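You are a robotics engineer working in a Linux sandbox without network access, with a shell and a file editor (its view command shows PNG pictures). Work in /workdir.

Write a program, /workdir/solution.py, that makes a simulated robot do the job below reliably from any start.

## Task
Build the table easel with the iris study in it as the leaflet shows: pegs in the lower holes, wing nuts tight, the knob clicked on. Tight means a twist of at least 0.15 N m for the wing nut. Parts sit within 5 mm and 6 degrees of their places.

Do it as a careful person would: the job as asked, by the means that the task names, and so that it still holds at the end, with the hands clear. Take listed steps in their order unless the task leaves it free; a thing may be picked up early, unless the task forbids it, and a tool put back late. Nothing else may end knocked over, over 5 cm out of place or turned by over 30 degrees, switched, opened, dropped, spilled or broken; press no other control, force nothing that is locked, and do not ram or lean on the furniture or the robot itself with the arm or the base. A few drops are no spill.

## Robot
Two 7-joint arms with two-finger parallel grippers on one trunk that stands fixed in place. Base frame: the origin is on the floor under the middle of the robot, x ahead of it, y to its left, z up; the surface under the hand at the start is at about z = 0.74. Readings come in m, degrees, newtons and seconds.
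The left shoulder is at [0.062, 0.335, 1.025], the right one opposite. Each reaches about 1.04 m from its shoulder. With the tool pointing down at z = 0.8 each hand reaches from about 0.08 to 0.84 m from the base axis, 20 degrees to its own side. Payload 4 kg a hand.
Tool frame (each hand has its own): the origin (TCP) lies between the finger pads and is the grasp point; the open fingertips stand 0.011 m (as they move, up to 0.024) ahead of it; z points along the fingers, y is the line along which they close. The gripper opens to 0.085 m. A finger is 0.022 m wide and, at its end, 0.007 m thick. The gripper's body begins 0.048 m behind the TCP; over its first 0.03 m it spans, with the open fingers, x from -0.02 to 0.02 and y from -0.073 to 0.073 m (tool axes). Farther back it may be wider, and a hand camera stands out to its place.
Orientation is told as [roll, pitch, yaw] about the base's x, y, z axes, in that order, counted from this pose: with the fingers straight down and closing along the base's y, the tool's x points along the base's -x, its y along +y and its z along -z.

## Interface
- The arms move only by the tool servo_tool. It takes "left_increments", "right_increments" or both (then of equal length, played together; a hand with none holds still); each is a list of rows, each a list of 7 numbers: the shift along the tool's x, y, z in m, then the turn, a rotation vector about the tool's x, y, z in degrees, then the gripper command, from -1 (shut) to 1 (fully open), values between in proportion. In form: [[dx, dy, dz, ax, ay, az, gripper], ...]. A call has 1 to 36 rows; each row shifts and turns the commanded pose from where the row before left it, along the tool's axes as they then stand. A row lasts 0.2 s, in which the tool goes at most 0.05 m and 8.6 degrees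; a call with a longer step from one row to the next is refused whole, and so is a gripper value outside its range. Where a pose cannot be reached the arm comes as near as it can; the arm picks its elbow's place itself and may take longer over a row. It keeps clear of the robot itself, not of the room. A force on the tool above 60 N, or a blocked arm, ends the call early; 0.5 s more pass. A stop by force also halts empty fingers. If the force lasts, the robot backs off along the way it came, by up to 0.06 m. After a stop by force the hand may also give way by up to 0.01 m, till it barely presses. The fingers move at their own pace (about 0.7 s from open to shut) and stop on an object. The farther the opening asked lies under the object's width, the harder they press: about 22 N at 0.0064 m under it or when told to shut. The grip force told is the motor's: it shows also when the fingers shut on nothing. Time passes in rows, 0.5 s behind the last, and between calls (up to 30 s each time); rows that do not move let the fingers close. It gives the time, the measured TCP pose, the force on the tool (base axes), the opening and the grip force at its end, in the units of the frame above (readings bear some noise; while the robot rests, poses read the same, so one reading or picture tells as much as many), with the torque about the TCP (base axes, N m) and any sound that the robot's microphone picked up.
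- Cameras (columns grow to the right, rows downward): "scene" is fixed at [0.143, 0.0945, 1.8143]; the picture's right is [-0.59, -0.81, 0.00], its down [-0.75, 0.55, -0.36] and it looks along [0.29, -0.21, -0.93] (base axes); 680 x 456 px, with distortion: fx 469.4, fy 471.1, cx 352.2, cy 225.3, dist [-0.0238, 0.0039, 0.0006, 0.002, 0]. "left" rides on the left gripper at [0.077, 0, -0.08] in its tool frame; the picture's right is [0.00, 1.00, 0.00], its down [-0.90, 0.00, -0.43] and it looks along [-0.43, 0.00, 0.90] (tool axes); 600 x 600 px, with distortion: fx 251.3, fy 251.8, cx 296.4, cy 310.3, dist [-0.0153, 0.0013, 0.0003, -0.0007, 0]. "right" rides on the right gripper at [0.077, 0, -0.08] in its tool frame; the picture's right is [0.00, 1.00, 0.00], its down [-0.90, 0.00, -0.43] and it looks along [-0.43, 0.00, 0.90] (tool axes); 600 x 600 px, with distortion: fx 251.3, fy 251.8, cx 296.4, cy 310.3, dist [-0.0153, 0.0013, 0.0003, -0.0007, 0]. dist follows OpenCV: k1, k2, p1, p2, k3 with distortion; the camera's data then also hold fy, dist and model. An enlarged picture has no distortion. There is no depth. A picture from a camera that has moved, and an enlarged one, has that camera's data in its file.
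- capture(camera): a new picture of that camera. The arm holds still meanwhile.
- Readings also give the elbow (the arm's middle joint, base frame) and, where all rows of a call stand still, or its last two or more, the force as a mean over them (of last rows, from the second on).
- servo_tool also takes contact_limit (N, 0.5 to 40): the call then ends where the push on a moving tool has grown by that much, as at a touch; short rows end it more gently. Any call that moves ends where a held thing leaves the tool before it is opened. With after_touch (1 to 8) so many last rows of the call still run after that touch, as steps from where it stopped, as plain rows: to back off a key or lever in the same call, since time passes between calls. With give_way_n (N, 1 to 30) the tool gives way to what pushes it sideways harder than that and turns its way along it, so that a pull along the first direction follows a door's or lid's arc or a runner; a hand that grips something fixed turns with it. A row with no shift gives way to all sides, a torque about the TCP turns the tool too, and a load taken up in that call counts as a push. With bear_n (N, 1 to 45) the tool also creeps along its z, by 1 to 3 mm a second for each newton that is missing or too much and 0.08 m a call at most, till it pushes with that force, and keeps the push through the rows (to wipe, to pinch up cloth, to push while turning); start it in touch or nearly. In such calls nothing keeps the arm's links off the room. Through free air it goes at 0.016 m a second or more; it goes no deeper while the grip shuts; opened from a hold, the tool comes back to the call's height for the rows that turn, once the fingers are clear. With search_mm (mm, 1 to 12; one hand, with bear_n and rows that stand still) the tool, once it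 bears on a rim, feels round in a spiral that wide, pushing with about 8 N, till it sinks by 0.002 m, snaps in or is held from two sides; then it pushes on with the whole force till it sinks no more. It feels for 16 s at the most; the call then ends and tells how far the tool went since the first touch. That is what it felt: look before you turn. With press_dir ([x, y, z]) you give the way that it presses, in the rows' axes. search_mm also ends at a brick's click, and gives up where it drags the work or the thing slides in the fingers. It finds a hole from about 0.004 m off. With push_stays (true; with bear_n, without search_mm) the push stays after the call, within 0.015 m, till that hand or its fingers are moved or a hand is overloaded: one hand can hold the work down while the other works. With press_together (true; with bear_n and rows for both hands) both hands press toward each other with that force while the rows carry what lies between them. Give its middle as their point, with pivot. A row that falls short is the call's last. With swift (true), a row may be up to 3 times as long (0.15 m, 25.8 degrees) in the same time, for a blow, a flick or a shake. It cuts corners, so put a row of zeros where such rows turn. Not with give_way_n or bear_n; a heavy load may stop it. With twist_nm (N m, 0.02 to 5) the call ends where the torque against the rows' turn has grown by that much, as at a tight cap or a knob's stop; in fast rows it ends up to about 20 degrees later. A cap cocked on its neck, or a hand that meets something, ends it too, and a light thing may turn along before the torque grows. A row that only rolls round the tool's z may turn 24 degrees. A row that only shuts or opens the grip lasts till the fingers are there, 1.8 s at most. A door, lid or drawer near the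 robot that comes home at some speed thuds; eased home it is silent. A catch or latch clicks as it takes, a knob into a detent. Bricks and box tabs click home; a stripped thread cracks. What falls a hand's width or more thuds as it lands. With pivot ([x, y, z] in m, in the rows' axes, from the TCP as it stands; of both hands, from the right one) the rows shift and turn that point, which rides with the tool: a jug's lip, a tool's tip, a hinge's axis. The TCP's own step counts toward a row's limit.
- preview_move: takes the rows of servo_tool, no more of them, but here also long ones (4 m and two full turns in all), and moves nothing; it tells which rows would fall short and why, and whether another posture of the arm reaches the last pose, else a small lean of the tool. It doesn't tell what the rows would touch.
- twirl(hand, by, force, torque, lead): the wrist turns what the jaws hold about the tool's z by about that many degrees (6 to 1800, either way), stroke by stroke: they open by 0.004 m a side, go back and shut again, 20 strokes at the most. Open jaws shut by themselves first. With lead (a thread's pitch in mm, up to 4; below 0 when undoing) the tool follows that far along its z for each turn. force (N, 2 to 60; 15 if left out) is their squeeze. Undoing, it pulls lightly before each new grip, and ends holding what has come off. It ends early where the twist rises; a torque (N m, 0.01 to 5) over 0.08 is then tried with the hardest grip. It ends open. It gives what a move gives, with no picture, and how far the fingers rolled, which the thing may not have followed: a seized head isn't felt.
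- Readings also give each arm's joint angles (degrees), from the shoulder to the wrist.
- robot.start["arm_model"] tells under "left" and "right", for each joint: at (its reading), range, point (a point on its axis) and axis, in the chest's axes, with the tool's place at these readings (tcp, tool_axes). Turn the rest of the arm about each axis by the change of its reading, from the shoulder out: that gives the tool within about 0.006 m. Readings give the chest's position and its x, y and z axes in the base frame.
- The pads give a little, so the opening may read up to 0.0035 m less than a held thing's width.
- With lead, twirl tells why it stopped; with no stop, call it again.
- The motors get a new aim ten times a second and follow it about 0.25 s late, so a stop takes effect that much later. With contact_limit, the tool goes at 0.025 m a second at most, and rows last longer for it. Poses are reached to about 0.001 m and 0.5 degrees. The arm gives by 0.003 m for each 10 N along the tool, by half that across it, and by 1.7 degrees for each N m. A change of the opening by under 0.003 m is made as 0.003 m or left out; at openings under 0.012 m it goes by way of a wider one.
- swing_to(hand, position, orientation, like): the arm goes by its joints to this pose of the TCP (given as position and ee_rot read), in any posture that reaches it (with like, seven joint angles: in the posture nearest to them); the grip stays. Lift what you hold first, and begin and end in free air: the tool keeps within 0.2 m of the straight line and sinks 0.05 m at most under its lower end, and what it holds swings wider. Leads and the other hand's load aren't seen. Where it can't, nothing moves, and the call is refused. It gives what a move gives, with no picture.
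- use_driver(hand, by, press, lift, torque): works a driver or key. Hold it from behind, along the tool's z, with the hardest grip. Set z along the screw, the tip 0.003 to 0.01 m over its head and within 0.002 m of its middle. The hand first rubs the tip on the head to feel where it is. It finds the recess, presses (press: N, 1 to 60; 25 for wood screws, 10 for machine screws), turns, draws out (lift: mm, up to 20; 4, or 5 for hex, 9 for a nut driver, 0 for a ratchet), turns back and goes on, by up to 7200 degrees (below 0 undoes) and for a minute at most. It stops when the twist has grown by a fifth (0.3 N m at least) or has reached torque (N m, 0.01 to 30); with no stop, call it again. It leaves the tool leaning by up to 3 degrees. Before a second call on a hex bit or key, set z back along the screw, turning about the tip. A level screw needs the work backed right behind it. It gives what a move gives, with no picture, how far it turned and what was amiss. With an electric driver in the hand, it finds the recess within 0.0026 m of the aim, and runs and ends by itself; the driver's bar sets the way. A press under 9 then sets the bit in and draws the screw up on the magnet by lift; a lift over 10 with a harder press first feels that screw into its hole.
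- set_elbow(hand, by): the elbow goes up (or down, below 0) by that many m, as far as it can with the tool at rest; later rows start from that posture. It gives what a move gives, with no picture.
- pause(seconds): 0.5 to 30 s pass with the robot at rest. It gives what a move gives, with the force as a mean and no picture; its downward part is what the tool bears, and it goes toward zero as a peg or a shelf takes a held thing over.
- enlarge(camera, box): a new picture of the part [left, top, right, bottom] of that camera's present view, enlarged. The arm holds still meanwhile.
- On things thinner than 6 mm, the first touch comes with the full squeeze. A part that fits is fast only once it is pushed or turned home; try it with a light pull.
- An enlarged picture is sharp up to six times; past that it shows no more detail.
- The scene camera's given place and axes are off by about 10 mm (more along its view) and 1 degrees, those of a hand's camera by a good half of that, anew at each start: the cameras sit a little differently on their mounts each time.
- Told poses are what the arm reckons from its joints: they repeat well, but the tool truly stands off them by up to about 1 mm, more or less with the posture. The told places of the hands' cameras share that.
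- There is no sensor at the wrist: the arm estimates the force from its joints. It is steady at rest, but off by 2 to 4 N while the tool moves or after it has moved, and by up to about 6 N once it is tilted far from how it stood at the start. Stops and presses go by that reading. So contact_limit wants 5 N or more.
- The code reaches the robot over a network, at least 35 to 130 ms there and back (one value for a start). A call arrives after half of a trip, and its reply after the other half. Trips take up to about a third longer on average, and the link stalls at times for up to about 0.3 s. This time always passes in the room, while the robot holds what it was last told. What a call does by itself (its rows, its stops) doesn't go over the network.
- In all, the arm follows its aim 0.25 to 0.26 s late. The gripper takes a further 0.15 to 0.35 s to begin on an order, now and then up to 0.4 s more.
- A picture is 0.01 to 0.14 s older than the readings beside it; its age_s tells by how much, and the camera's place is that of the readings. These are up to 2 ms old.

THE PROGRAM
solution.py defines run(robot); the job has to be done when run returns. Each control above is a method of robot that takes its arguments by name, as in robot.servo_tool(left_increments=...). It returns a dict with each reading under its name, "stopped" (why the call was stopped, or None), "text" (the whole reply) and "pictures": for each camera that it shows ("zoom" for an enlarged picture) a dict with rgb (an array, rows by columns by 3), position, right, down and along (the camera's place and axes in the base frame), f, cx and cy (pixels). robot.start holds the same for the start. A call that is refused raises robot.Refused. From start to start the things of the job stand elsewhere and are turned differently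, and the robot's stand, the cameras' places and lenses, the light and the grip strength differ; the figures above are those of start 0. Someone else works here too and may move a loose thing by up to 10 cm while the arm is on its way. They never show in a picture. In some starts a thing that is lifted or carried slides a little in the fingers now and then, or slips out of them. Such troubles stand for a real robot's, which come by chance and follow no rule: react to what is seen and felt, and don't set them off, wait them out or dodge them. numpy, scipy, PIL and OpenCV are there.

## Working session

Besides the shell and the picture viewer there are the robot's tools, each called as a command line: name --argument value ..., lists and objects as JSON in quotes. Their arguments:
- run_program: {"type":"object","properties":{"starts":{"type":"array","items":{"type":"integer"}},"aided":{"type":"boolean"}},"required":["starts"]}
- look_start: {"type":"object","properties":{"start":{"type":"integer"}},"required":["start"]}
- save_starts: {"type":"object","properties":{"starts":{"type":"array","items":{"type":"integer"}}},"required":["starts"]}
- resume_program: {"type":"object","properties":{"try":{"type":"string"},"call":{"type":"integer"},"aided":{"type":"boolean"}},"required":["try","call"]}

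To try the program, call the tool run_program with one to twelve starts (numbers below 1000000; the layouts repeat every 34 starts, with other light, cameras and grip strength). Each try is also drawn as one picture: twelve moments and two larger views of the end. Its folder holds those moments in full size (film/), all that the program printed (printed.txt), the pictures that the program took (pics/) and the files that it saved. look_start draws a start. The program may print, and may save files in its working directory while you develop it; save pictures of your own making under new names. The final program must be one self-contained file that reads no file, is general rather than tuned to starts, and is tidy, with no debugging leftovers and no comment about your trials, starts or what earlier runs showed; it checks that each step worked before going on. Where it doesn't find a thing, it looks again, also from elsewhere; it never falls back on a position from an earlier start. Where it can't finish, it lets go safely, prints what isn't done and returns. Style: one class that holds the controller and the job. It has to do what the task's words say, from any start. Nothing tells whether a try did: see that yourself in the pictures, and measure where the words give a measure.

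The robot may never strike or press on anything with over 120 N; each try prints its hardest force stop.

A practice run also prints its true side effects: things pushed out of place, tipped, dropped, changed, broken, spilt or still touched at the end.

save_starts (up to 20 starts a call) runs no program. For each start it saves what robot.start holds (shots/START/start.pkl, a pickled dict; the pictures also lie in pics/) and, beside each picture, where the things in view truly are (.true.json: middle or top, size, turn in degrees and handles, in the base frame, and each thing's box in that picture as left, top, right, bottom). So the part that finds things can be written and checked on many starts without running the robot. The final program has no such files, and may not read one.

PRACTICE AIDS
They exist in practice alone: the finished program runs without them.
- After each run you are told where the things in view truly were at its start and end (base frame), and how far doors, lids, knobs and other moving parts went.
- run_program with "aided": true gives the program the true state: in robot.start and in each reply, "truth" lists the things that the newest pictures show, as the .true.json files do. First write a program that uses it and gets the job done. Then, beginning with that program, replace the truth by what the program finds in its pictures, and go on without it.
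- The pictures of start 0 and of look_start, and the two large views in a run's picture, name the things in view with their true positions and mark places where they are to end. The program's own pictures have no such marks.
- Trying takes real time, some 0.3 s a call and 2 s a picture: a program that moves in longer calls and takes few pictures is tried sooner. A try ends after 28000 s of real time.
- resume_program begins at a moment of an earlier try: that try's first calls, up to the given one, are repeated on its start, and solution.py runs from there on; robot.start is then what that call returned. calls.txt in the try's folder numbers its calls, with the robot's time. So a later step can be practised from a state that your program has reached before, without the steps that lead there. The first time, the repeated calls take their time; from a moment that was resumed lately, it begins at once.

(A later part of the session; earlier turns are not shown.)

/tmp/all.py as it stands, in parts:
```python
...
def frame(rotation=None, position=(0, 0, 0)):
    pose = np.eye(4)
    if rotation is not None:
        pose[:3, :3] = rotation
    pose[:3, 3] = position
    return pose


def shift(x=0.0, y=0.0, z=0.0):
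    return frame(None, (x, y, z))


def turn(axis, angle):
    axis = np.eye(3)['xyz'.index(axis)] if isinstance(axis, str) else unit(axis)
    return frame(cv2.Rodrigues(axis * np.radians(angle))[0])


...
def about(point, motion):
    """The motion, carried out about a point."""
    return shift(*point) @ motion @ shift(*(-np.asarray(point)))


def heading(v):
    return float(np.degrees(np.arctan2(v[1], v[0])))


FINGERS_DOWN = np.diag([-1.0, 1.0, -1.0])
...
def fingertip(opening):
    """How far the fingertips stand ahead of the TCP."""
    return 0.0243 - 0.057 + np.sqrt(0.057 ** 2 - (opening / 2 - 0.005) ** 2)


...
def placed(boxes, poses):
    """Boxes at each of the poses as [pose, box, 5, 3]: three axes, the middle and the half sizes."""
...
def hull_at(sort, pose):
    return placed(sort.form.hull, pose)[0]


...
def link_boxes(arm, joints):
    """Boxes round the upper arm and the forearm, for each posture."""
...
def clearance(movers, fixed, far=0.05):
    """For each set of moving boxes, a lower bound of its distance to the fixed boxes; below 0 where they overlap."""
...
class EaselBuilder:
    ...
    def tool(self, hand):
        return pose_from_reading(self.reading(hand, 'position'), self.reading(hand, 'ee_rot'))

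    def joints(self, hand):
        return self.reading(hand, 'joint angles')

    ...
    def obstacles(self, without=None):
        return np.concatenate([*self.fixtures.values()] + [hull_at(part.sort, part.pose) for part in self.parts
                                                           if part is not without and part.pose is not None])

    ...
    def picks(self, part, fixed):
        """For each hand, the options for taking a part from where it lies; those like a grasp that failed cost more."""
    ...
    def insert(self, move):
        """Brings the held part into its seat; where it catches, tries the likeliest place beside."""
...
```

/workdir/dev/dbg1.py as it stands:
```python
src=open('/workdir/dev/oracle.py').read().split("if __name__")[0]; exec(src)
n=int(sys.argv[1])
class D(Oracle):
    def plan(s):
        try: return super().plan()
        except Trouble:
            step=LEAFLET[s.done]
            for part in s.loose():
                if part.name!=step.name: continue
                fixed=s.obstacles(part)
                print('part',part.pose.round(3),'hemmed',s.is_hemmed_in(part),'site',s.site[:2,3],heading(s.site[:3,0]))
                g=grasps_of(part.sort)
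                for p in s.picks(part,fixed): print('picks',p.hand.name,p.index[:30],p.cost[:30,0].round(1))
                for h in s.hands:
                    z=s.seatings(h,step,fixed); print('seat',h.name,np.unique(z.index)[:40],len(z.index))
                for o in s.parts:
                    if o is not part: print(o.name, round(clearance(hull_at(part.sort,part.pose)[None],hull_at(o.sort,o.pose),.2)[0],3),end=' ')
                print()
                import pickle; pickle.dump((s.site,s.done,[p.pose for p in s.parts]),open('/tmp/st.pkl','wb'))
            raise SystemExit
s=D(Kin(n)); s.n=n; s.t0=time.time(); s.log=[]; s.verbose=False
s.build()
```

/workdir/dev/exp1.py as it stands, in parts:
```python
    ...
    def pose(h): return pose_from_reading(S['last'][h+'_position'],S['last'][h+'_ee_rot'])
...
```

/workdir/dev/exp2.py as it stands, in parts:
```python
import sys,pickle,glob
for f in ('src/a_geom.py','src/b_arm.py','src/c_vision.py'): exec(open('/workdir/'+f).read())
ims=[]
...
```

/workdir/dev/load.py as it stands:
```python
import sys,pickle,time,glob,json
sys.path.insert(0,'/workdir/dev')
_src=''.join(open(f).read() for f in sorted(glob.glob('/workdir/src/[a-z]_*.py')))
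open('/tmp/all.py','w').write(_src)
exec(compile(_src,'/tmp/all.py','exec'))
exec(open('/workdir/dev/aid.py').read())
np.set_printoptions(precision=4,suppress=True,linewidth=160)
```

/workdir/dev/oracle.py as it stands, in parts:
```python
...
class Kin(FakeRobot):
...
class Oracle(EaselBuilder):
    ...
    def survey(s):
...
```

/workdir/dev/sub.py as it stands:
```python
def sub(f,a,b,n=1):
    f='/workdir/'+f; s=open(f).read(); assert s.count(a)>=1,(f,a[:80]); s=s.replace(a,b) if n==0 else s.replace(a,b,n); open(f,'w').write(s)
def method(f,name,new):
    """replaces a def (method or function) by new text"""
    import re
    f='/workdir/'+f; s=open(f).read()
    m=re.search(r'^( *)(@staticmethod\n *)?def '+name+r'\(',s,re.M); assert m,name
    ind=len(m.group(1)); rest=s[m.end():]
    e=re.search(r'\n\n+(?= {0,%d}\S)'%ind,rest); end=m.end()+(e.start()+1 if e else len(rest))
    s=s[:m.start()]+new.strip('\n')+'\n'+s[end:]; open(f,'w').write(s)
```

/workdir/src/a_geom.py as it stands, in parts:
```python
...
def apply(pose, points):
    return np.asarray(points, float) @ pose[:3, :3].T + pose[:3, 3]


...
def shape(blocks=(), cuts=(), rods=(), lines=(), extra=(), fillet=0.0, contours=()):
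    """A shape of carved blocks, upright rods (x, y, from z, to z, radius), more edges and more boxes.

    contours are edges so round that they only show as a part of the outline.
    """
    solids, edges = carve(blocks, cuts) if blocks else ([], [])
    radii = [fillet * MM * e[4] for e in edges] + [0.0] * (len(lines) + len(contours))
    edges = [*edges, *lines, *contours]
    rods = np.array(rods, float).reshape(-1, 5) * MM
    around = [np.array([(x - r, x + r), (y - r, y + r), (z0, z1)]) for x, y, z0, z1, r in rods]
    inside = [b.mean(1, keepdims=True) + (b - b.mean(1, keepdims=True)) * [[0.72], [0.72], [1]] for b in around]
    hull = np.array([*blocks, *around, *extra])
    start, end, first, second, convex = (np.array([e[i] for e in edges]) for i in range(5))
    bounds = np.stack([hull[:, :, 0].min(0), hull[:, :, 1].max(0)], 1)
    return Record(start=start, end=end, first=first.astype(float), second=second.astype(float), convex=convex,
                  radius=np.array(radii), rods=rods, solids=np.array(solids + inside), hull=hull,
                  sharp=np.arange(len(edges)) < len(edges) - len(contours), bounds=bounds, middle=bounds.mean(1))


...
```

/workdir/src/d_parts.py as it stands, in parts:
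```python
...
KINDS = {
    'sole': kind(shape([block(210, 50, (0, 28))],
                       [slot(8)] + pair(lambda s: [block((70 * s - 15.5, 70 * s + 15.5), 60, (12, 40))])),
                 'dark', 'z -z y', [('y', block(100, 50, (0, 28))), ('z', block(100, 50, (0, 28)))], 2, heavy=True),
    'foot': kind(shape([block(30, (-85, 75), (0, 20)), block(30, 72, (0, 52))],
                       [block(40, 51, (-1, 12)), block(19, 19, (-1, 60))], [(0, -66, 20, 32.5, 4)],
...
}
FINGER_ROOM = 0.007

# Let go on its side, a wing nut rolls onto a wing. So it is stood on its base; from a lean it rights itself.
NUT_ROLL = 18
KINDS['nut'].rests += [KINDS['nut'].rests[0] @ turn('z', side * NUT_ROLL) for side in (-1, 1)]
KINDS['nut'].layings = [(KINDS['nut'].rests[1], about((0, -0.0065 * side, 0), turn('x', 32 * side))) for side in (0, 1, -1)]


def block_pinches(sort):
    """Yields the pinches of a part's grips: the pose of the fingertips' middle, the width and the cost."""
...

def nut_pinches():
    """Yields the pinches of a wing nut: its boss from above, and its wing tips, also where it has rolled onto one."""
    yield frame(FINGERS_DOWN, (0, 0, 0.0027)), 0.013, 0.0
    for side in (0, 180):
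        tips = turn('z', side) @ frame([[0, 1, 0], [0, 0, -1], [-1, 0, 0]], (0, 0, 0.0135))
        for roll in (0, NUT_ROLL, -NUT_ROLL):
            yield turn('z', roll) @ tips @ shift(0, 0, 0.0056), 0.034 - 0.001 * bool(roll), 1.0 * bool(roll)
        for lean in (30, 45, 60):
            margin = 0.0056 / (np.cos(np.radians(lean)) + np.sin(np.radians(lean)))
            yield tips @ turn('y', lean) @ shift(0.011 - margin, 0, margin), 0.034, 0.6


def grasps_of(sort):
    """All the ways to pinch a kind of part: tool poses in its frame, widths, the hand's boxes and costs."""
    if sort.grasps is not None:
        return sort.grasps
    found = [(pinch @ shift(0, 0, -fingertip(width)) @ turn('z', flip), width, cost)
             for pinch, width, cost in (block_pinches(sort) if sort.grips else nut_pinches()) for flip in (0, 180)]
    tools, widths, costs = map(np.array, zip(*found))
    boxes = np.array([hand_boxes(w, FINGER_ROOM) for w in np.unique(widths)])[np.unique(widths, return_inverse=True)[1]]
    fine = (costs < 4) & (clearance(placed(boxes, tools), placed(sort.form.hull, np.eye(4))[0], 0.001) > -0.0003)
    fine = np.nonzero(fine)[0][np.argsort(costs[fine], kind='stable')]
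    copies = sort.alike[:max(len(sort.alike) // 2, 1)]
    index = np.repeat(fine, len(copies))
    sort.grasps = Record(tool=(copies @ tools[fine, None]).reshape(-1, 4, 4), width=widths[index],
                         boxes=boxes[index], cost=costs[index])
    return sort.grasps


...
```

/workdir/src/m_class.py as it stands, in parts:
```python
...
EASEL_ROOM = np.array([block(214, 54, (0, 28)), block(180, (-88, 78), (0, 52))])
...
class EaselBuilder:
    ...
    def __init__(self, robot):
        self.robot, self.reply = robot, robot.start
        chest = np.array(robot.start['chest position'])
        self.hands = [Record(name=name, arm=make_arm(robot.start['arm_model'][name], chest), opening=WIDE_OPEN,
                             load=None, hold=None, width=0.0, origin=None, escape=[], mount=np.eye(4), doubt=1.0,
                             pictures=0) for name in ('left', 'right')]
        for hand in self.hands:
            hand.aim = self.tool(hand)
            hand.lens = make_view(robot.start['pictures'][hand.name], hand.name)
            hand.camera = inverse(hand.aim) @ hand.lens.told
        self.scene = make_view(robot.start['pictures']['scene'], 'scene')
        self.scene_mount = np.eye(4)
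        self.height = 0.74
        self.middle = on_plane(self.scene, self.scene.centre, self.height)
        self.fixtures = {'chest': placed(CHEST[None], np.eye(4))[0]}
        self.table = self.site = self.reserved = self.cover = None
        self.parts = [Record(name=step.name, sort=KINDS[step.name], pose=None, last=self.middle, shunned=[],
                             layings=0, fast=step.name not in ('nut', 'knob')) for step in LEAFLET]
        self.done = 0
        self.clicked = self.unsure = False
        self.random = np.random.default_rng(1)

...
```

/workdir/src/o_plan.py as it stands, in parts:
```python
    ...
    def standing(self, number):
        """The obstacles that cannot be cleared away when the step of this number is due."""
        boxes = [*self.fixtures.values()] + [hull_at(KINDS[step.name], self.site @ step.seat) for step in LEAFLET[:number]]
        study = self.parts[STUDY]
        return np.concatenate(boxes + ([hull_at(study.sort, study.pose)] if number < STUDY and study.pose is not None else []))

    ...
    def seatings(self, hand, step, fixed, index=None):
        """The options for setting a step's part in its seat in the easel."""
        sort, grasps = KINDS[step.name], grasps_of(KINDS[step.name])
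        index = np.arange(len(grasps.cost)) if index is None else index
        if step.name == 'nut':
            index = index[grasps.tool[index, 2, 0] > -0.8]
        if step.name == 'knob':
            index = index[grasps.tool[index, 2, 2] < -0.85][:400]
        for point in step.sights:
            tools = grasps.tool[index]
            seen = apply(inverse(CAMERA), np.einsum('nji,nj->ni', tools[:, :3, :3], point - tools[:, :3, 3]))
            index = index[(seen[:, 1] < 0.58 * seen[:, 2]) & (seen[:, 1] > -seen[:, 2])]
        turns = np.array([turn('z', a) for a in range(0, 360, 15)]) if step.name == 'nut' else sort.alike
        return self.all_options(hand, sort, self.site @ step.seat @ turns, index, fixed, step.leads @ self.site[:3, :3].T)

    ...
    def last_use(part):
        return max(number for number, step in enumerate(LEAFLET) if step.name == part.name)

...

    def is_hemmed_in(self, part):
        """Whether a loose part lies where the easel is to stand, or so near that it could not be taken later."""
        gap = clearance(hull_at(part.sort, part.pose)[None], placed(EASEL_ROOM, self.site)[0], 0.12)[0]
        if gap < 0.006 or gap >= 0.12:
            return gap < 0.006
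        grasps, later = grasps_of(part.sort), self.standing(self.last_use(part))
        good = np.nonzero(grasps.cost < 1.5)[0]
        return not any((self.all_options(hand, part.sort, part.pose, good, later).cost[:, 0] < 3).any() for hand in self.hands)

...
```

```bash
cd /workdir && export OMP_NUM_THREADS=1; python3 dev/dbg1.py 3; cat dev/log.py dev/aid.py
```

```text
part [[ 0.326  0.946  0.     0.937]
 [-0.946  0.326  0.    -0.233]
 [ 0.     0.     1.     0.74 ]
 [ 0.     0.     0.     1.   ]] hemmed False site [0.51  0.025] -59.99999999999999
picks left [] []
picks right [] []
seat left [ 787 2158 2340 2384 2490 2498 2499 2574 2575 2598 2662 2663 2670 2671 2674 2675 2678 2679 2694 2695] 20
seat right [ 840 1128 1152 1153 1380 1540 1541 1930 1931 2036 2062 2063 2066 2067 2158 2195 2238 2239 2318 2319 2340 2360 2361 2376 2377 2384 2390 2429 2456 2457 2470
 2471 2490 2498 2499 2503 2550 2551 2568 2574] 62
sole 0.2 foot 0.2 foot 0.2 upright 0.2 upright 0.2 peg 0.2 peg 0.2 trough 0.2 rail 0.19 nut 0.2 nut 0.2 mast 0.194 study 0.2 clamp 0.2 knob 0.2 

import traceback,sys
np.set_printoptions(suppress=True,linewidth=220)
_fit=fit
LAST=[None]
def fit(arrange,spread,reaches,others,start=None):
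    r=_fit(arrange,spread,reaches,others,start); r.sights=[(v,cam,f,T,others(k,v)) for k,v,cam,f,T in arrange(r.numbers)]; LAST[0]=r; return r
_Base=EaselBuilder
class EaselBuilder(_Base):
    calls=0; truth=(); resumed=False
    def __init__(s,robot):
        if 'arm_model' in robot.start and len(robot.start.get('pictures',{}))==3 and robot.start['time']<.1: super().__init__(robot)
        else:
            load_state(s,open('/workdir/dev/resume.txt').read().strip()); s.robot=robot; s.resumed=True
            if 'left_position' in robot.start: s.reply=robot.start
    def survey(s):
        if s.resumed: s.resumed=False; return
        try: super().survey()
        finally:
            s.log('survey done; missing',[p.name for p in s.missing()],'mounts',*[np.r_[h.mount[:3,3]*1e3,np.degrees(rotation_vector(h.mount[:3,:3]))] for h in s.hands])
    def log(s,*a):
        print(f"[{s.reply['time']:.0f} #{s.calls}]",*[np.round(x,2) if isinstance(x,(np.ndarray,float)) else x for x in a])
    def call(s,control,**a):
        s.calls+=1; r=super().call(control,**a)
        if 'truth' in r: s.truth=r['truth']
        extra=[l for l in r['text'].split('\n') if not l.startswith(('left_','right_','chest','time','left joints','right joints'))]
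        if control not in('enlarge','capture') and (r['stopped'] or 'heard' in r['text'] or 'short' in r['text']):
            h=s.hands['right_increments' in a or a.get('hand')=='right']
            s.log('    call',control,[f.name for f in traceback.extract_stack()[-6:-1] if f.name not in('call','follow','go')][-3:],'F',s.reading(h,'force'),str(r['stopped'])[:70],re.findall('heard:[^\n]*',r['text']),[l[:200] for l in extra if 'short' in l])
        return r
    def draw(s,r,tag):
        views={id(v):v for v,*_ in r.sights}
        for i,v in enumerate(views.values()):
            old=v.pose; v.pose=next(c for vv,c,*_ in r.sights if vv is v)
            cv2.imwrite(f'f{s.calls:04d}_{tag}{i or ""}.jpg',draw_fit(v,[(f,T,o) for vv,_,f,T,o in r.sights if vv is v],label=f'{tag} t={s.reply["time"]:.0f} n={r.count} {r.share:.2f}'),[cv2.IMWRITE_JPEG_QUALITY,88]); v.pose=old
    def terr(s,p):
        c=s.centre(p); T=[(np.array(k['centre'])-c) for k in s.truth if TRUE_NAMES.get(k['name'])==p.name]
        return min(T,key=np.linalg.norm)*1e3 if T else ''
    def advance(s):
        dump_state(s,f'state{s.calls}.pkl'); t=time.process_time()
        try: super().advance()
        except Trouble: raise
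        except Exception: traceback.print_exc(file=sys.stdout); raise
    def choose_site(s):
        t=time.process_time(); super().choose_site(); s.log('site',s.site[:2,3],heading(s.site[:3,0]),'done',s.done,'cpu',time.process_time()-t)
    def plan(s):
        t=time.process_time(); m=super().plan()
        s.log('PLAN',s.done,m.part.name,m.hand.name,'seat' if m.step else 'stage',float(m.cost),'w',round(m.width*1e3),tdesc(m.part.pose@m.tool),'|',tdesc(m.goal@m.tool),'cpu',time.process_time()-t); return m
    def rated(s,name,pose,views,sag=0.,without=None):
        g=super().rated(name,pose,views,sag,without); who=sys._getframe(1).f_code.co_name
        if who=='look_over':
            s.log('  look',name,'mark',g.mark,g.sighted,'share',float(g.share),'moved',(g.pose-pose)[:2,3]*1e3,apart(g.pose,pose)[1],'true',s.terr(g)); s.draw(LAST[0],'look_'+name)
        elif who=='verify':
            s.vs.append(f"{name} {g.mark:.2f}" if g.sighted else f"({name} {g.share:.2f})")
        return g
    def verify(s,view,parts,least):
        s.vs=[]; super().verify(view,parts,least)
        if parts: s.log('  verify',view.camera,', '.join(s.vs))
    def detect(s,view,views,least,any_way=False,sag=0.):
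        before=s.missing(); t=time.process_time(); super().detect(view,views,least,any_way,sag)
        new=[p for p in before if p.pose is not None]
        if before and (new or any_way): s.log('  detect',view.camera,least,[(p.name,np.round(s.centre(p),3).tolist()) for p in new],'cpu',time.process_time()-t)
    def lose(s,p):
        if sys._getframe(1).f_code.co_name!='survey': s.log('  LOSE',p.name,sys._getframe(1).f_code.co_name)
        super().lose(p)
    def calibrate(s,views,rough):
        r=super().calibrate(views,rough); s.log('calibrate',r.count,float(r.share)); return r
    def check_hold(s,h,*a):
        old=h.hold; v=super().check_hold(h,*a); d=old@inverse(h.hold); d=h.hold@inverse(old)
        s.log('  hold',bool(v),s.rr.count,float(s.rr.share),'slid',(apply(h.hold,h.load.sort.form.middle)-apply(old,h.load.sort.form.middle))*1e3,np.degrees(rotation_vector(d[:3,:3])),'true',s.terr(h.load)); s.draw(s.rr,'hold_'+h.load.name); return v
    def refit(s,views,parts,*a):
        s.rr=super().refit(views,parts,*a)
        if sys._getframe(1).f_code.co_name!='check_hold': s.log('  easel',s.rr.count,float(s.rr.share),s.rr.numbers*1e3); s.draw(s.rr,'easel')
        return s.rr
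    def measure(s,m,*a):
        r=super().measure(m,*a); off=inverse(s.target(m.step)@m.step.seat@m.turn)@m.part.pose; R=(m.step.seat@m.turn)[:3,:3]
        s.log('  meas',sys._getframe(1).f_code.co_name,'off',R@off[:3,3]*1e3,R@np.degrees(rotation_vector(off[:3,:3])),'part',np.array(r.seen[id(m.part)]),'mates',*[np.array(r.seen[id(s.parts[n])]) for n,_ in m.step.mates],'F',s.reading(m.hand,'force')); s.draw(r,'meas_'+m.part.name); return r
    def peek(s,m):
        s.log('  insight',np.linalg.eigvalsh(s.insight(m,m.hand.aim)).ravel()); super().peek(m)
    def push(s,h,pose):
        left=super().push(h,pose)
        if left>.0015: s.log('  push',sys._getframe(1).f_code.co_name,'left',left*1e3,'F',s.reading(h,'force'))
        return left
    def is_seated(s,views):
        ok=super().is_seated(views); p=s.built()[-1]; st=LEAFLET[s.done-1]; d=inverse(s.site@st.seat)@p.pose
        s.log('  seated',ok,p.name,np.array(LAST[0].seen[id(p)]),st.seat[:3,:3]@d[:3,3]*1e3,np.degrees(rotation_vector(d[:3,:3])),'true',s.terr(p)); s.draw(LAST[0],'seated_'+p.name); return ok
    def see_from_above(s,h,p,d):
        try: z=super().see_from_above(h,p,d); s.log('  above',p.name,np.array(LAST[0].seen[id(p)]),z*1e3,LAST[0].numbers[:4]*1e3,'true',s.terr(p)); return z
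        finally: s.draw(LAST[0],'above_'+p.name)
    def twist(s,h,rows,**o):
        st=super().twist(h,rows,**o)
        s.log('    twist',round(st[0]),'q7',float(s.joints(h)[6]),'sq',float(s.reading(h,'gripper_force')),'open',float(s.reading(h,'opening'))*1e3,'T',s.reading(h,'wrist_torque')); return st
    def follow(s,h,poses,**o):
        st=super().follow(h,poses,**o); d,a=apart(s.tool(h),poses[-1])
        if not st and (d>.003 or a>2): s.log('    OFF',[f.name for f in traceback.extract_stack()[-5:-1]],d*1e3,a,'F',s.reading(h,'force'),s.joints(h),s.reply['text'].split('\n')[0][:200])
        return st
    def swing(s,h,pose,joints):
        s.log('    swing',h.name,np.round(s.joints(h)),'->',np.round(joints),'load' if h.load else ''); super().swing(h,pose,joints)
    def finish(s):
        dump_state(s,f'state{s.calls}.pkl'); super().finish(); s.log('END cpu',time.process_time())

# ---- dev aids
import json,pickle,time,os
TRUE_NAMES={'weighted easel sole':'sole','easel foot':'foot','easel upright':'upright','ledge peg':'peg','picture ledge':'ledge','top rail':'rail','easel mast':'mast','iris study':'study','picture clamp':'clamp','brush trough':'trough','wing nut':'nut','mast knob':'knob'}
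def true_things(s):
    t={}
    for c in ('scene','left','right'):
        for k in json.load(open(f'/workdir/shots/{s}/pics/000_{c}.true.json'))['things']:
            t[(k['name'],tuple(k['centre']))]=k
    return list(t.values())
def true_pose(k):
    n=TRUE_NAMES[k['name']]; R=turn('z',k['yaw'])
    if k['tilt']>45: R=R@(turn('y',-90) if n=='mast' else turn('x',-90 if n=='upright' else 90))
    T=R.copy(); T[:3,3]=np.array(k['centre'])-R[:3,:3]@KINDS[n].form.middle
    T[2,3]+=.74+.006*(n=='study')-apply(T,corners(KINDS[n].form.bounds))[:,2].min()
    return n,T
def true_parts(s):
    return [Record(name=n,sort=KINDS[n],pose=T,step=None) for n,T in map(true_pose,true_things(s))]
class FakeRobot:
    class Refused(Exception): pass
    def __init__(s,n): s.start=pickle.load(open(f'/workdir/shots/{n}/start.pkl','rb'))
def tdesc(T):
    return f"({T[0,3]:.3f},{T[1,3]:.3f},{T[2,3]:.3f}) tilt {np.degrees(np.arccos(np.clip(-T[2,2],-1,1))):.0f} dir {heading(T[:3,2]):.0f} camup {T[2,0]:.1f}"
def draw_fit(view,items,result=None,label=''):
    im=view.image[:,:,::-1].copy()
    for form,T,oth in items:
        s=edge_samples(view,form,T,oth,gap=5)
        if not len(s.uv): continue
        off,st=edge_matches(view,s,2); ok=((np.abs(off)<1.5)&(st>0)).any(1)
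        for u,k in zip(s.uv,ok): cv2.circle(im,tuple(np.round(u*16).astype(int)),14,(0,255,0) if k else (255,0,255),-1,cv2.LINE_AA,4)
    cv2.putText(im,label,(4,im.shape[0]-6),0,.5,(0,255,255),1)
    return im
class _P(pickle.Pickler):
    def persistent_id(s,o):
        if type(o) is Record:
            for k,v in KINDS.items():
                if o is v: return ('kind',k)
                if o is v.form: return ('form',k)
            for i,v in enumerate(LEAFLET):
                if o is v: return ('step',i)
        if o is s.owner: return ('self',0)
class _U(pickle.Unpickler):
    def persistent_load(s,p): return {'kind':lambda k:KINDS[k],'form':lambda k:KINDS[k].form,'step':lambda i:LEAFLET[i],'self':lambda _:s.owner}[p[0]](p[1])
def dump_state(owner,f,extra=None):
    d={k:v for k,v in vars(owner).items() if k not in('robot','reply')}; d['reply']={k:v for k,v in owner.reply.items() if k not in('pictures','truth')}
    for v in [d.get('scene')]+[h.lens for h in d['hands']]:
        if hasattr(v,'slopes'): del v.slopes
    with open(f,'wb') as o: p=_P(o); p.owner=owner; p.dump((d,extra))
def load_state(owner,f):
    with open(f,'rb') as o: u=_U(o); u.owner=owner; d,extra=u.load()
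    vars(owner).update(d); return extra
```

```bash
cd /workdir && export OMP_NUM_THREADS=1; grep -n "def " old/src_v1/*.py | sed 's/.*def //' | tr '\n' ' ' | cut -c1-3000; python3 - <<'EOF'
import sys; sys.path.insert(0,'/workdir/dev')
from sub import *
method('src/d_parts.py','nut_pinches','''
def nut_pinches():
    """Yields the pinches of a wing nut: its boss from above or by its faces, and its wing tips."""
    yield frame(FINGERS_DOWN, (0, 0, 0.0027)), 0.013, 0.0
    for side in (0, 180):
        tips = turn('z', side) @ frame([[0, 1, 0], [0, 0, -1], [-1, 0, 0]], (0, 0, 0.0135))
        for roll in (0, NUT_ROLL, -NUT_ROLL):
            yield turn('z', roll) @ tips @ shift(0, 0, 0.0056), 0.034 - 0.001 * bool(roll), 1.0 * bool(roll)
        for lean, way in itertools.product((15, 30, 45, 60), (1, -1)):
            margin = 0.0056 / (np.cos(np.radians(lean)) + np.sin(np.radians(lean)))
            yield tips @ turn('y', way * lean) @ shift(way * (0.011 - margin), 0, margin), 0.034, 0.6
            corner = (-way * 0.00375 / np.tan(np.radians(2 * lean)), -0.0025, 0.00458)
            if lean > 15:
                yield (turn('z', side) @ shift(*corner) @ turn('z', way * lean) @ turn('x', 90) @ shift(way * 0.011),
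                       0.00915, 1.0)
''')
sub('src/d_parts.py',"""KINDS['nut'].layings = [(KINDS['nut'].rests[1], about((0, -0.0065 * side, 0), turn('x', 32 * side))) for side in (0, 1, -1)]""",
"""KINDS['nut'].layings = [(KINDS['nut'].rests[1], about((0, -0.0065 * side, 0), turn('x', 32 * side)))
                        for side in (0, 1, -1)] + KINDS['nut'].layings[:1]""")
EOF
cat > dev/census.py <<'EOF'
src=open('/workdir/dev/oracle.py').read().split("if __name__")[0]; exec(src)
for n in map(int,sys.argv[1].split(',')):
    s=Oracle(Kin(n)); s.n=n; s.t0=time.time(); s.log=[]; s.verbose=False
    try: s.survey()
    except SystemExit: continue
    out=[]
    for p in s.parts:
        g=grasps_of(p.sort); r=[]
        for fixed in (s.obstacles(p),np.concatenate([v for k,v in s.fixtures.items()])):
            r.append(min([(g.cost[k.index]+k.cost[:,0]).min() for k in s.picks(p,fixed) if len(k.index)],default=99))
            if r[0]<4: break
        if r[0]>4: out.append(f"{p.name}({p.pose[0,3]:.2f},{p.pose[1,3]:.2f},{heading(p.pose[:3,0]):.0f}) {r[0]:.1f}/{r[1]:.1f}")
    print(n,*out,flush=True)
EOF
(python3 dev/census.py $(seq -s, 0 16) > /tmp/c1.txt 2>&1 &) ; python3 dev/census.py $(seq -s, 17 33) > /tmp/c2.txt 2>&1; sleep 3; cat /tmp/c1.txt /tmp/c2.txt
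```

```text
unit(v): frame(rotation=None, position=(0, 0, 0)): shift(x=0.0, y=0.0, z=0.0): turn(axis, angle): nudge(six): inverse(pose): rigid(pose): apply(pose, points): rotation_vector(rotation): apart(a, b): between(a, b, share): moved(pose, offset): about(point, motion): heading(v): pose_from_reading(position, angles): angles_of(pose): block(x, y, z): carve(blocks, cuts): ring(centre, axis, radius, cap, hole=False, convex=True, sides=32): plate(outline, thickness): shape(blocks=(), cuts=(), rods=(), lines=(), extra=(), fillet=0.0): corners(box): spins(axis, angles): make_arm(model, chest): forward(arm, joints): postures(arm, poses, rolls=ARM_ROLLS): strain(arm, joints): track(arm, joints, poses): straight(start, end, pace=0.04, spin=7.5): by_joints(arm, start, end): fingertip(opening): hand_boxes(opening, wider=0.0): placed(boxes, poses): as_blockers(boxes, slack): link_boxes(arm, joints): clearance(movers, fixed, far=0.05): lowest(movers): make_view(picture, camera): pixels(view, seen): project(view, points): on_plane(view, uv, height): hidden(points, eye, boxes, slack): edge_table(form, eye): edge_samples(view, form, pose, others=(), gap=7.0): slopes(view): edge_profiles(view, samples, reach): edge_matches(view, samples, reach, keep=3): fit(arrange, spread, reaches, others, start=None): in_camera(x): pair(make): bores(radius, height): slot(floor=-1): kind(form, tone, rests, grips, turns=1, heavy=False): block_pinches(sort): nut_pinches(): grasps_of(sort): step(name, seat, mates, leads, sights=(), stands=np.eye(4)): silhouette(view, things): tone_map(view, tone, covered=()): foreground(view, tone, covered, height): look_up(view, image, seen): probes(points, sides): outline_of(sort, pose): flipped(sort, pose): painted(view, pose): board_outline(): contrasts(values):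 stands_out(view, stuff, outline): best_places(view, stuff, outline, spots, yaws, count): plane_grid(middle, radius, pace): table_corner(view, middle, yaws, pace=0.005): votes(inside, outside): __init__(self, robot): call(self, control, **arguments): reading(self, hand, name): tool(self, hand): joints(self, hand): other(self, hand): follow(self, hand, poses, **options): go(self, hand, pose, pace=0.04, **options): set_jaws(self, hand, opening): swing(self, hand, pose, joints): arm_boxes(self, hand, joints=None): is_free(self, hand, stations, fixed, room=0.02): raised(self, hand, joints, by): detours(self, hand, start, end): travel(self, hand, pose, joints): run_through(self, hand, poses): obstacles(self, without=None): options(self, hand, sort, poses, index, fixed, leads=()): gaps(boxes, offsets, against, far): all_options(self, hand, sort, poses, index, fixed, leads=()): cheapest(self, sort, picks, places, fixed, extra=None): varied(sort, index, costs, *rests): seatings(self, hand, part, step, fixed, index=None): spots(self, part, rest, fixed): within(self, points): next_move(self, part, step): staging(self, part, step, picks, fixed, later): picture(self, hand, points=None, margin=12): adjust(
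0
1
2
3 ledge(0.94,-0.23,-71) 99.0/99.0
4
5
6
7 ledge(0.94,-0.30,-80) 99.0/99.0
8 sole(0.71,0.06,-44) 99.0/0.1 ledge(1.03,-0.20,-60) 99.0/99.0
9
10
11 nut(0.78,0.18,72) 99.0/0.6
12
13
14
15
16
17 sole(0.50,-0.18,-4) 4.4/0.1
18
19
20 ledge(0.86,-0.16,-86) 99.0/99.0
21
22
23
24
25
26 ledge(0.95,-0.30,-120) 99.0/99.0
27 nut(0.76,-0.13,145) 99.0/0.6
28
29
30 ledge(0.91,-0.21,125) 99.0/2.1
31 ledge(0.95,-0.11,110) 99.0/99.0
32
33
```

```bash
cd /workdir && export OMP_NUM_THREADS=1; python3 - <<'EOF'
import sys; sys.path.insert(0,'/workdir/dev')
from sub import *
method('src/d_parts.py','nut_pinches','''
def corner_pinches(mouth, gap):
    """Yields the leaning pinches that dip a corner of the pads into a gap, with its mouth's y along the closing."""
    for lean in np.radians([30, 45, 60, -30, -45, -60]):
        depth = min((gap - 0.0032) * abs(np.sin(2 * lean)) / 2, 0.0058)
        yield (mouth @ shift(-depth / np.tan(2 * lean), 0, -depth) @ turn('y', -np.degrees(lean))
               @ shift(0.011 * np.sign(lean)) @ frame(FINGERS_DOWN))


def ledge_pinches():
    """Yields the pinches of a ledge's end, from its groove; they reach a ledge that lies far off and crosswise."""
    for side in (-1, 1):
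        for pinch in corner_pinches(shift(0.0745 * side, -0.0212, 0.016) @ turn('z', 90), 0.0136):
            yield pinch, 0.041, WEAK


def nut_pinches():
    """Yields the pinches of a wing nut: its boss from above or by its faces, and its wing tips."""
    yield frame(FINGERS_DOWN, (0, 0, 0.0027)), 0.013, 0.0
    for side in (0, 180):
        tips = turn('z', side) @ frame([[0, 1, 0], [0, 0, -1], [-1, 0, 0]], (0, 0, 0.0135))
        for roll in (0, NUT_ROLL, -NUT_ROLL):
            yield turn('z', roll) @ tips @ shift(0, 0, 0.0056), 0.034 - 0.001 * bool(roll), 1.0 * bool(roll)
        for lean, way in itertools.product((15, 30, 45, 60), (1, -1)):
            margin = 0.0056 / (np.cos(np.radians(lean)) + np.sin(np.radians(lean)))
            yield tips @ turn('y', way * lean) @ shift(way * (0.011 - margin), 0, margin), 0.034, 0.6
        for pinch in corner_pinches(turn('z', side) @ shift(0, 0.00125, 0.0046) @ turn('x', -90), 0.0118):
            yield pinch, 0.0092, WEAK
''')
sub('src/d_parts.py',"""    found = [(pinch @ shift(0, 0, -fingertip(width)) @ turn('z', flip), width, cost)
             for pinch, width, cost in (block_pinches(sort) if sort.grips else nut_pinches()) for flip in (0, 180)]""",
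"""    pinches = [*block_pinches(sort), *{'nut': nut_pinches, 'ledge': ledge_pinches}.get(sort.name, tuple)()]
    found = [(pinch @ shift(0, 0, -fingertip(width)) @ turn('z', flip), width, cost)
             for pinch, width, cost in pinches for flip in (0, 180)]""")
sub('src/d_parts.py',"placed(sort.form.hull, np.eye(4))[0], 0.001) > -0.0003)","placed(sort.form.body, np.eye(4))[0], 0.001) > -0.0003)")
sub('src/d_parts.py',"FINGER_ROOM = 0.007\n","""for _name, _sort in KINDS.items():
    _sort.name = _name
FINGER_ROOM = 0.007
WEAK = 3.5
""")
sub('src/a_geom.py',"solids=np.array(solids + inside), hull=hull,","solids=np.array(solids + inside), hull=hull,\n                  body=np.array([*solids, *around, *extra]),")
sub('src/o_plan.py',"placed(sort.form.hull, np.eye(4))[0], 0.001) > -0.0003","placed(sort.form.body, np.eye(4))[0], 0.001) > -0.0003")
sub('src/o_plan.py',"""        index = np.arange(len(grasps.cost)) if index is None else index
""","""        index = np.arange(len(grasps.cost)) if index is None else index
        index = index[grasps.cost[index] < WEAK]
""")
method('src/o_plan.py','is_hemmed_in','''
    def pick_cost(self, part, fixed):
        """What it would cost to take a part from among these obstacles."""
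        grasps, least = grasps_of(part.sort), np.inf
        for picks in self.picks(part, fixed):
            cost = grasps.cost[picks.index, None] + picks.cost
            best = np.unravel_index(np.argsort(cost, None)[:200], cost.shape)
            links = link_boxes(picks.hand.arm, np.nan_to_num(picks.joints[best]))[:, 1:]
            least = min(least, cost[best][clearance(links, fixed) > 0.04].min(initial=np.inf))
        return least

    def is_hemmed_in(self, part):
        """Whether a loose part lies where the easel is to stand, or so that it would be hard to take later."""
        key = np.round(np.array([part.pose, self.site]) / 0.01).tobytes()
        if part.hemmed[0] != key:
            gap = clearance(hull_at(part.sort, part.pose)[None], placed(EASEL_ROOM, self.site)[0])[0]
            later = self.pick_cost(part, self.standing(self.last_use(part)))
            part.hemmed = key, gap < 0.006 or later > 3.5 and later > self.pick_cost(part, self.standing(0)) + 0.8
        return part.hemmed[1]
''')
sub('src/m_class.py',"layings=0, fast","hemmed=(None, False), layings=0, fast")
EOF
python3 - <<'EOF'
exec(open('/workdir/dev/load.py').read())
for k,v in KINDS.items():
    t=time.time(); g=grasps_of(v); print(k,len(g.cost),(g.cost==WEAK).sum(),len(v.form.body),round(time.time()-t,2))
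for k in('nut','ledge'):
    g=grasps_of(KINDS[k])
    for T,w in list(zip(g.tool[g.cost==WEAK],g.width[g.cost==WEAK]))[:12:2]:
        print(k,T[:3,2],apply(T,[(.011,0,fingertip(w)),(-.011,0,fingertip(w))]).ravel()*1e3)
EOF
(python3 dev/oracle.py 2,3,7,8 > /tmp/c1.txt 2>&1 &) ; python3 dev/oracle.py 4,6,9,10 > /tmp/c2.txt 2>&1; sleep 10; cat /tmp/c1.txt /tmp/c2.txt | uniq -c
```

```text
sole 687 0 9 0.37
foot 1867 0 9 0.23
upright 2108 0 2 0.18
peg 1188 0 3 0.04
trough 3038 0 5 0.27
ledge 2724 24 14 0.56
rail 2160 0 4 0.2
nut 70 24 5 0.0
mast 2228 0 2 0.22
study 665 0 1 0.06
clamp 3312 0 7 0.23
knob 3648 0 2 0.05
nut [ 0.5   -0.866 -0.   ] [-2.15   -2.4739  4.6    16.9026  8.5261  4.6   ]
nut [ 0.7071 -0.7071 -0.    ] [-0.     -3.05    4.6    15.5563 12.5063  4.6   ]
nut [ 0.866 -0.5   -0.   ] [ 2.15   -2.4739  4.6    13.15   16.5786  4.6   ]
nut [-0.5   -0.866 -0.   ] [-16.9026   8.5261   4.6      2.15    -2.4739   4.6   ]
nut [-0.7071 -0.7071 -0.    ] [-15.5563  12.5063   4.6      0.      -3.05     4.6   ]
nut [-0.866 -0.5   -0.   ] [-13.15    16.5786   4.6     -2.15    -2.4739   4.6   ]
ledge [ 0.     0.5   -0.866] [-74.5    -23.8     11.4967 -74.5     -4.7474  22.4967]
ledge [ 0.      0.7071 -0.7071] [-74.5    -21.2     10.8    -74.5     -5.6437  26.3563]
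ledge [ 0.     0.866 -0.5  ] [-74.5    -18.6     11.4967 -74.5     -7.6     30.5492]
ledge [-0.    -0.5   -0.866] [-74.5    -37.6526  22.4967 -74.5    -18.6     11.4967]
ledge [-0.     -0.7071 -0.7071] [-74.5    -36.7563  26.3563 -74.5    -21.2     10.8   ]
ledge [-0.    -0.866 -0.5  ] [-74.5    -34.8     30.5492 -74.5    -23.8     11.4967]
      1 The easel is built.
      1 == 2 site [ 0.61 -0.15] -30 t=852 calls=411 swings=20 short=0 cpu=20 peg>:l3.7 peg>:r3.1 nut>:r1.7 sole:r0.9 foot:r0.3 foot:r0.4 upright:l2.4 upright>:r2.3 upright:r2.3 peg:l2.8 peg:r2.8 trough:r0.8* ledge>:r4.7 ledge:l4.5* rail:r1.1* nut:r0.7* nut>:r2.2 nut:r1.2* mast:l1.9 study:l1.4** clamp:r0.6* knob:r1.3
      1 The easel is built.
      1 == 3 site [0.51 0.03] -60 t=803 calls=403 swings=15 short=0 cpu=20 foot>:r1.1 clamp>:r0.5 sole:r0.9 foot:r0.4 foot:r0.4 upright:l2.0 upright>:r3.8 upright:l2.4 peg:l2.5 peg:r2.3* trough:l1.2* ledge>:r6.2 ledge:r2.3* rail:r1.0* nut:l2.6* nut>:r4.7 nut:r1.6* mast:l2.9* study:l1.2** clamp:l0.5 knob:r1.4
      1 The easel is built.
      1 == 7 site [ 0.51 -0.  ] 0 t=735 calls=368 swings=16 short=0 cpu=17 sole:r0.6 foot:r0.2 foot:r0.4 upright:l2.0 upright>:r2.6 upright:r1.8 peg:r2.7 peg:r2.8 trough:l0.7* ledge>:r6.7 ledge:r3.4* rail:r1.2* nut:l1.8* nut:r1.9* mast:l2.0* study:l1.7** clamp:r0.7* knob:r1.1
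      1 The easel is built.
      1 == 4 site [ 0.58 -0.01] -48 t=713 calls=357 swings=16 short=0 cpu=17 peg>:r2.6 foot:r0.4 foot:r0.2 upright:l2.4 upright>:r3.2 upright:r3.0 peg:r2.5* peg:r2.5 trough:l1.1* ledge:r6.0* rail:r1.0* nut:l2.3* nut:r2.6 mast:l2.7* study:l1.4** clamp:l0.5 knob:l1.4
      1       !! short left (0.571,-0.020,0.999) tilt 0 dir -22 camup -0.0 [  49.   49.   38.   50.  -28.   87. -229.] ['advance', 'tighten', 'tighten', 'run_through']
      1 The easel is built.
      1 == 6 site [ 0.62 -0.07] -46 t=812 calls=397 swings=14 short=1 cpu=18 peg>:r2.6 clamp>:r0.8 foot:r0.8 foot:r0.2 upright:l2.1 upright>:r4.8 upright:r2.5 peg:r2.6 peg:r2.3* trough:r0.8* ledge>:r5.1 ledge:l3.6* rail:r1.6* nut:r3.8* nut>:r5.2 nut:r1.4* mast:l2.5* study:l1.3** clamp:r1.4 knob:r1.5
      1 The easel is built.
      1 == 9 site [ 0.61 -0.02] -45 t=805 calls=384 swings=14 short=0 cpu=14 peg>:l2.8 nut>:r4.0 sole:l0.4 foot:l0.3 foot:l1.4 upright:l2.6 upright>:r4.5 upright:r4.1 peg:r2.3 peg:r2.2 trough:l0.9* ledge:r3.7* rail:r1.2* nut:l1.2* nut:l1.7* mast:l2.7** study:l1.5** clamp:r1.5* knob:l1.5
      1 The easel is built.
      1 == 10 site [ 0.61 -0.08] -105 t=760 calls=377 swings=22 short=0 cpu=15 sole:l0.8 foot:l0.5 foot:l0.6 upright:l2.2 upright>:r2.6 upright:l1.7 peg:l2.7 peg:r3.1 trough:l0.9* ledge>:l9.3 ledge:r3.5* rail:r1.3* nut:l1.5* nut:l4.7 mast:l2.5* study:l1.1** clamp:r0.8* knob:r1.4
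```

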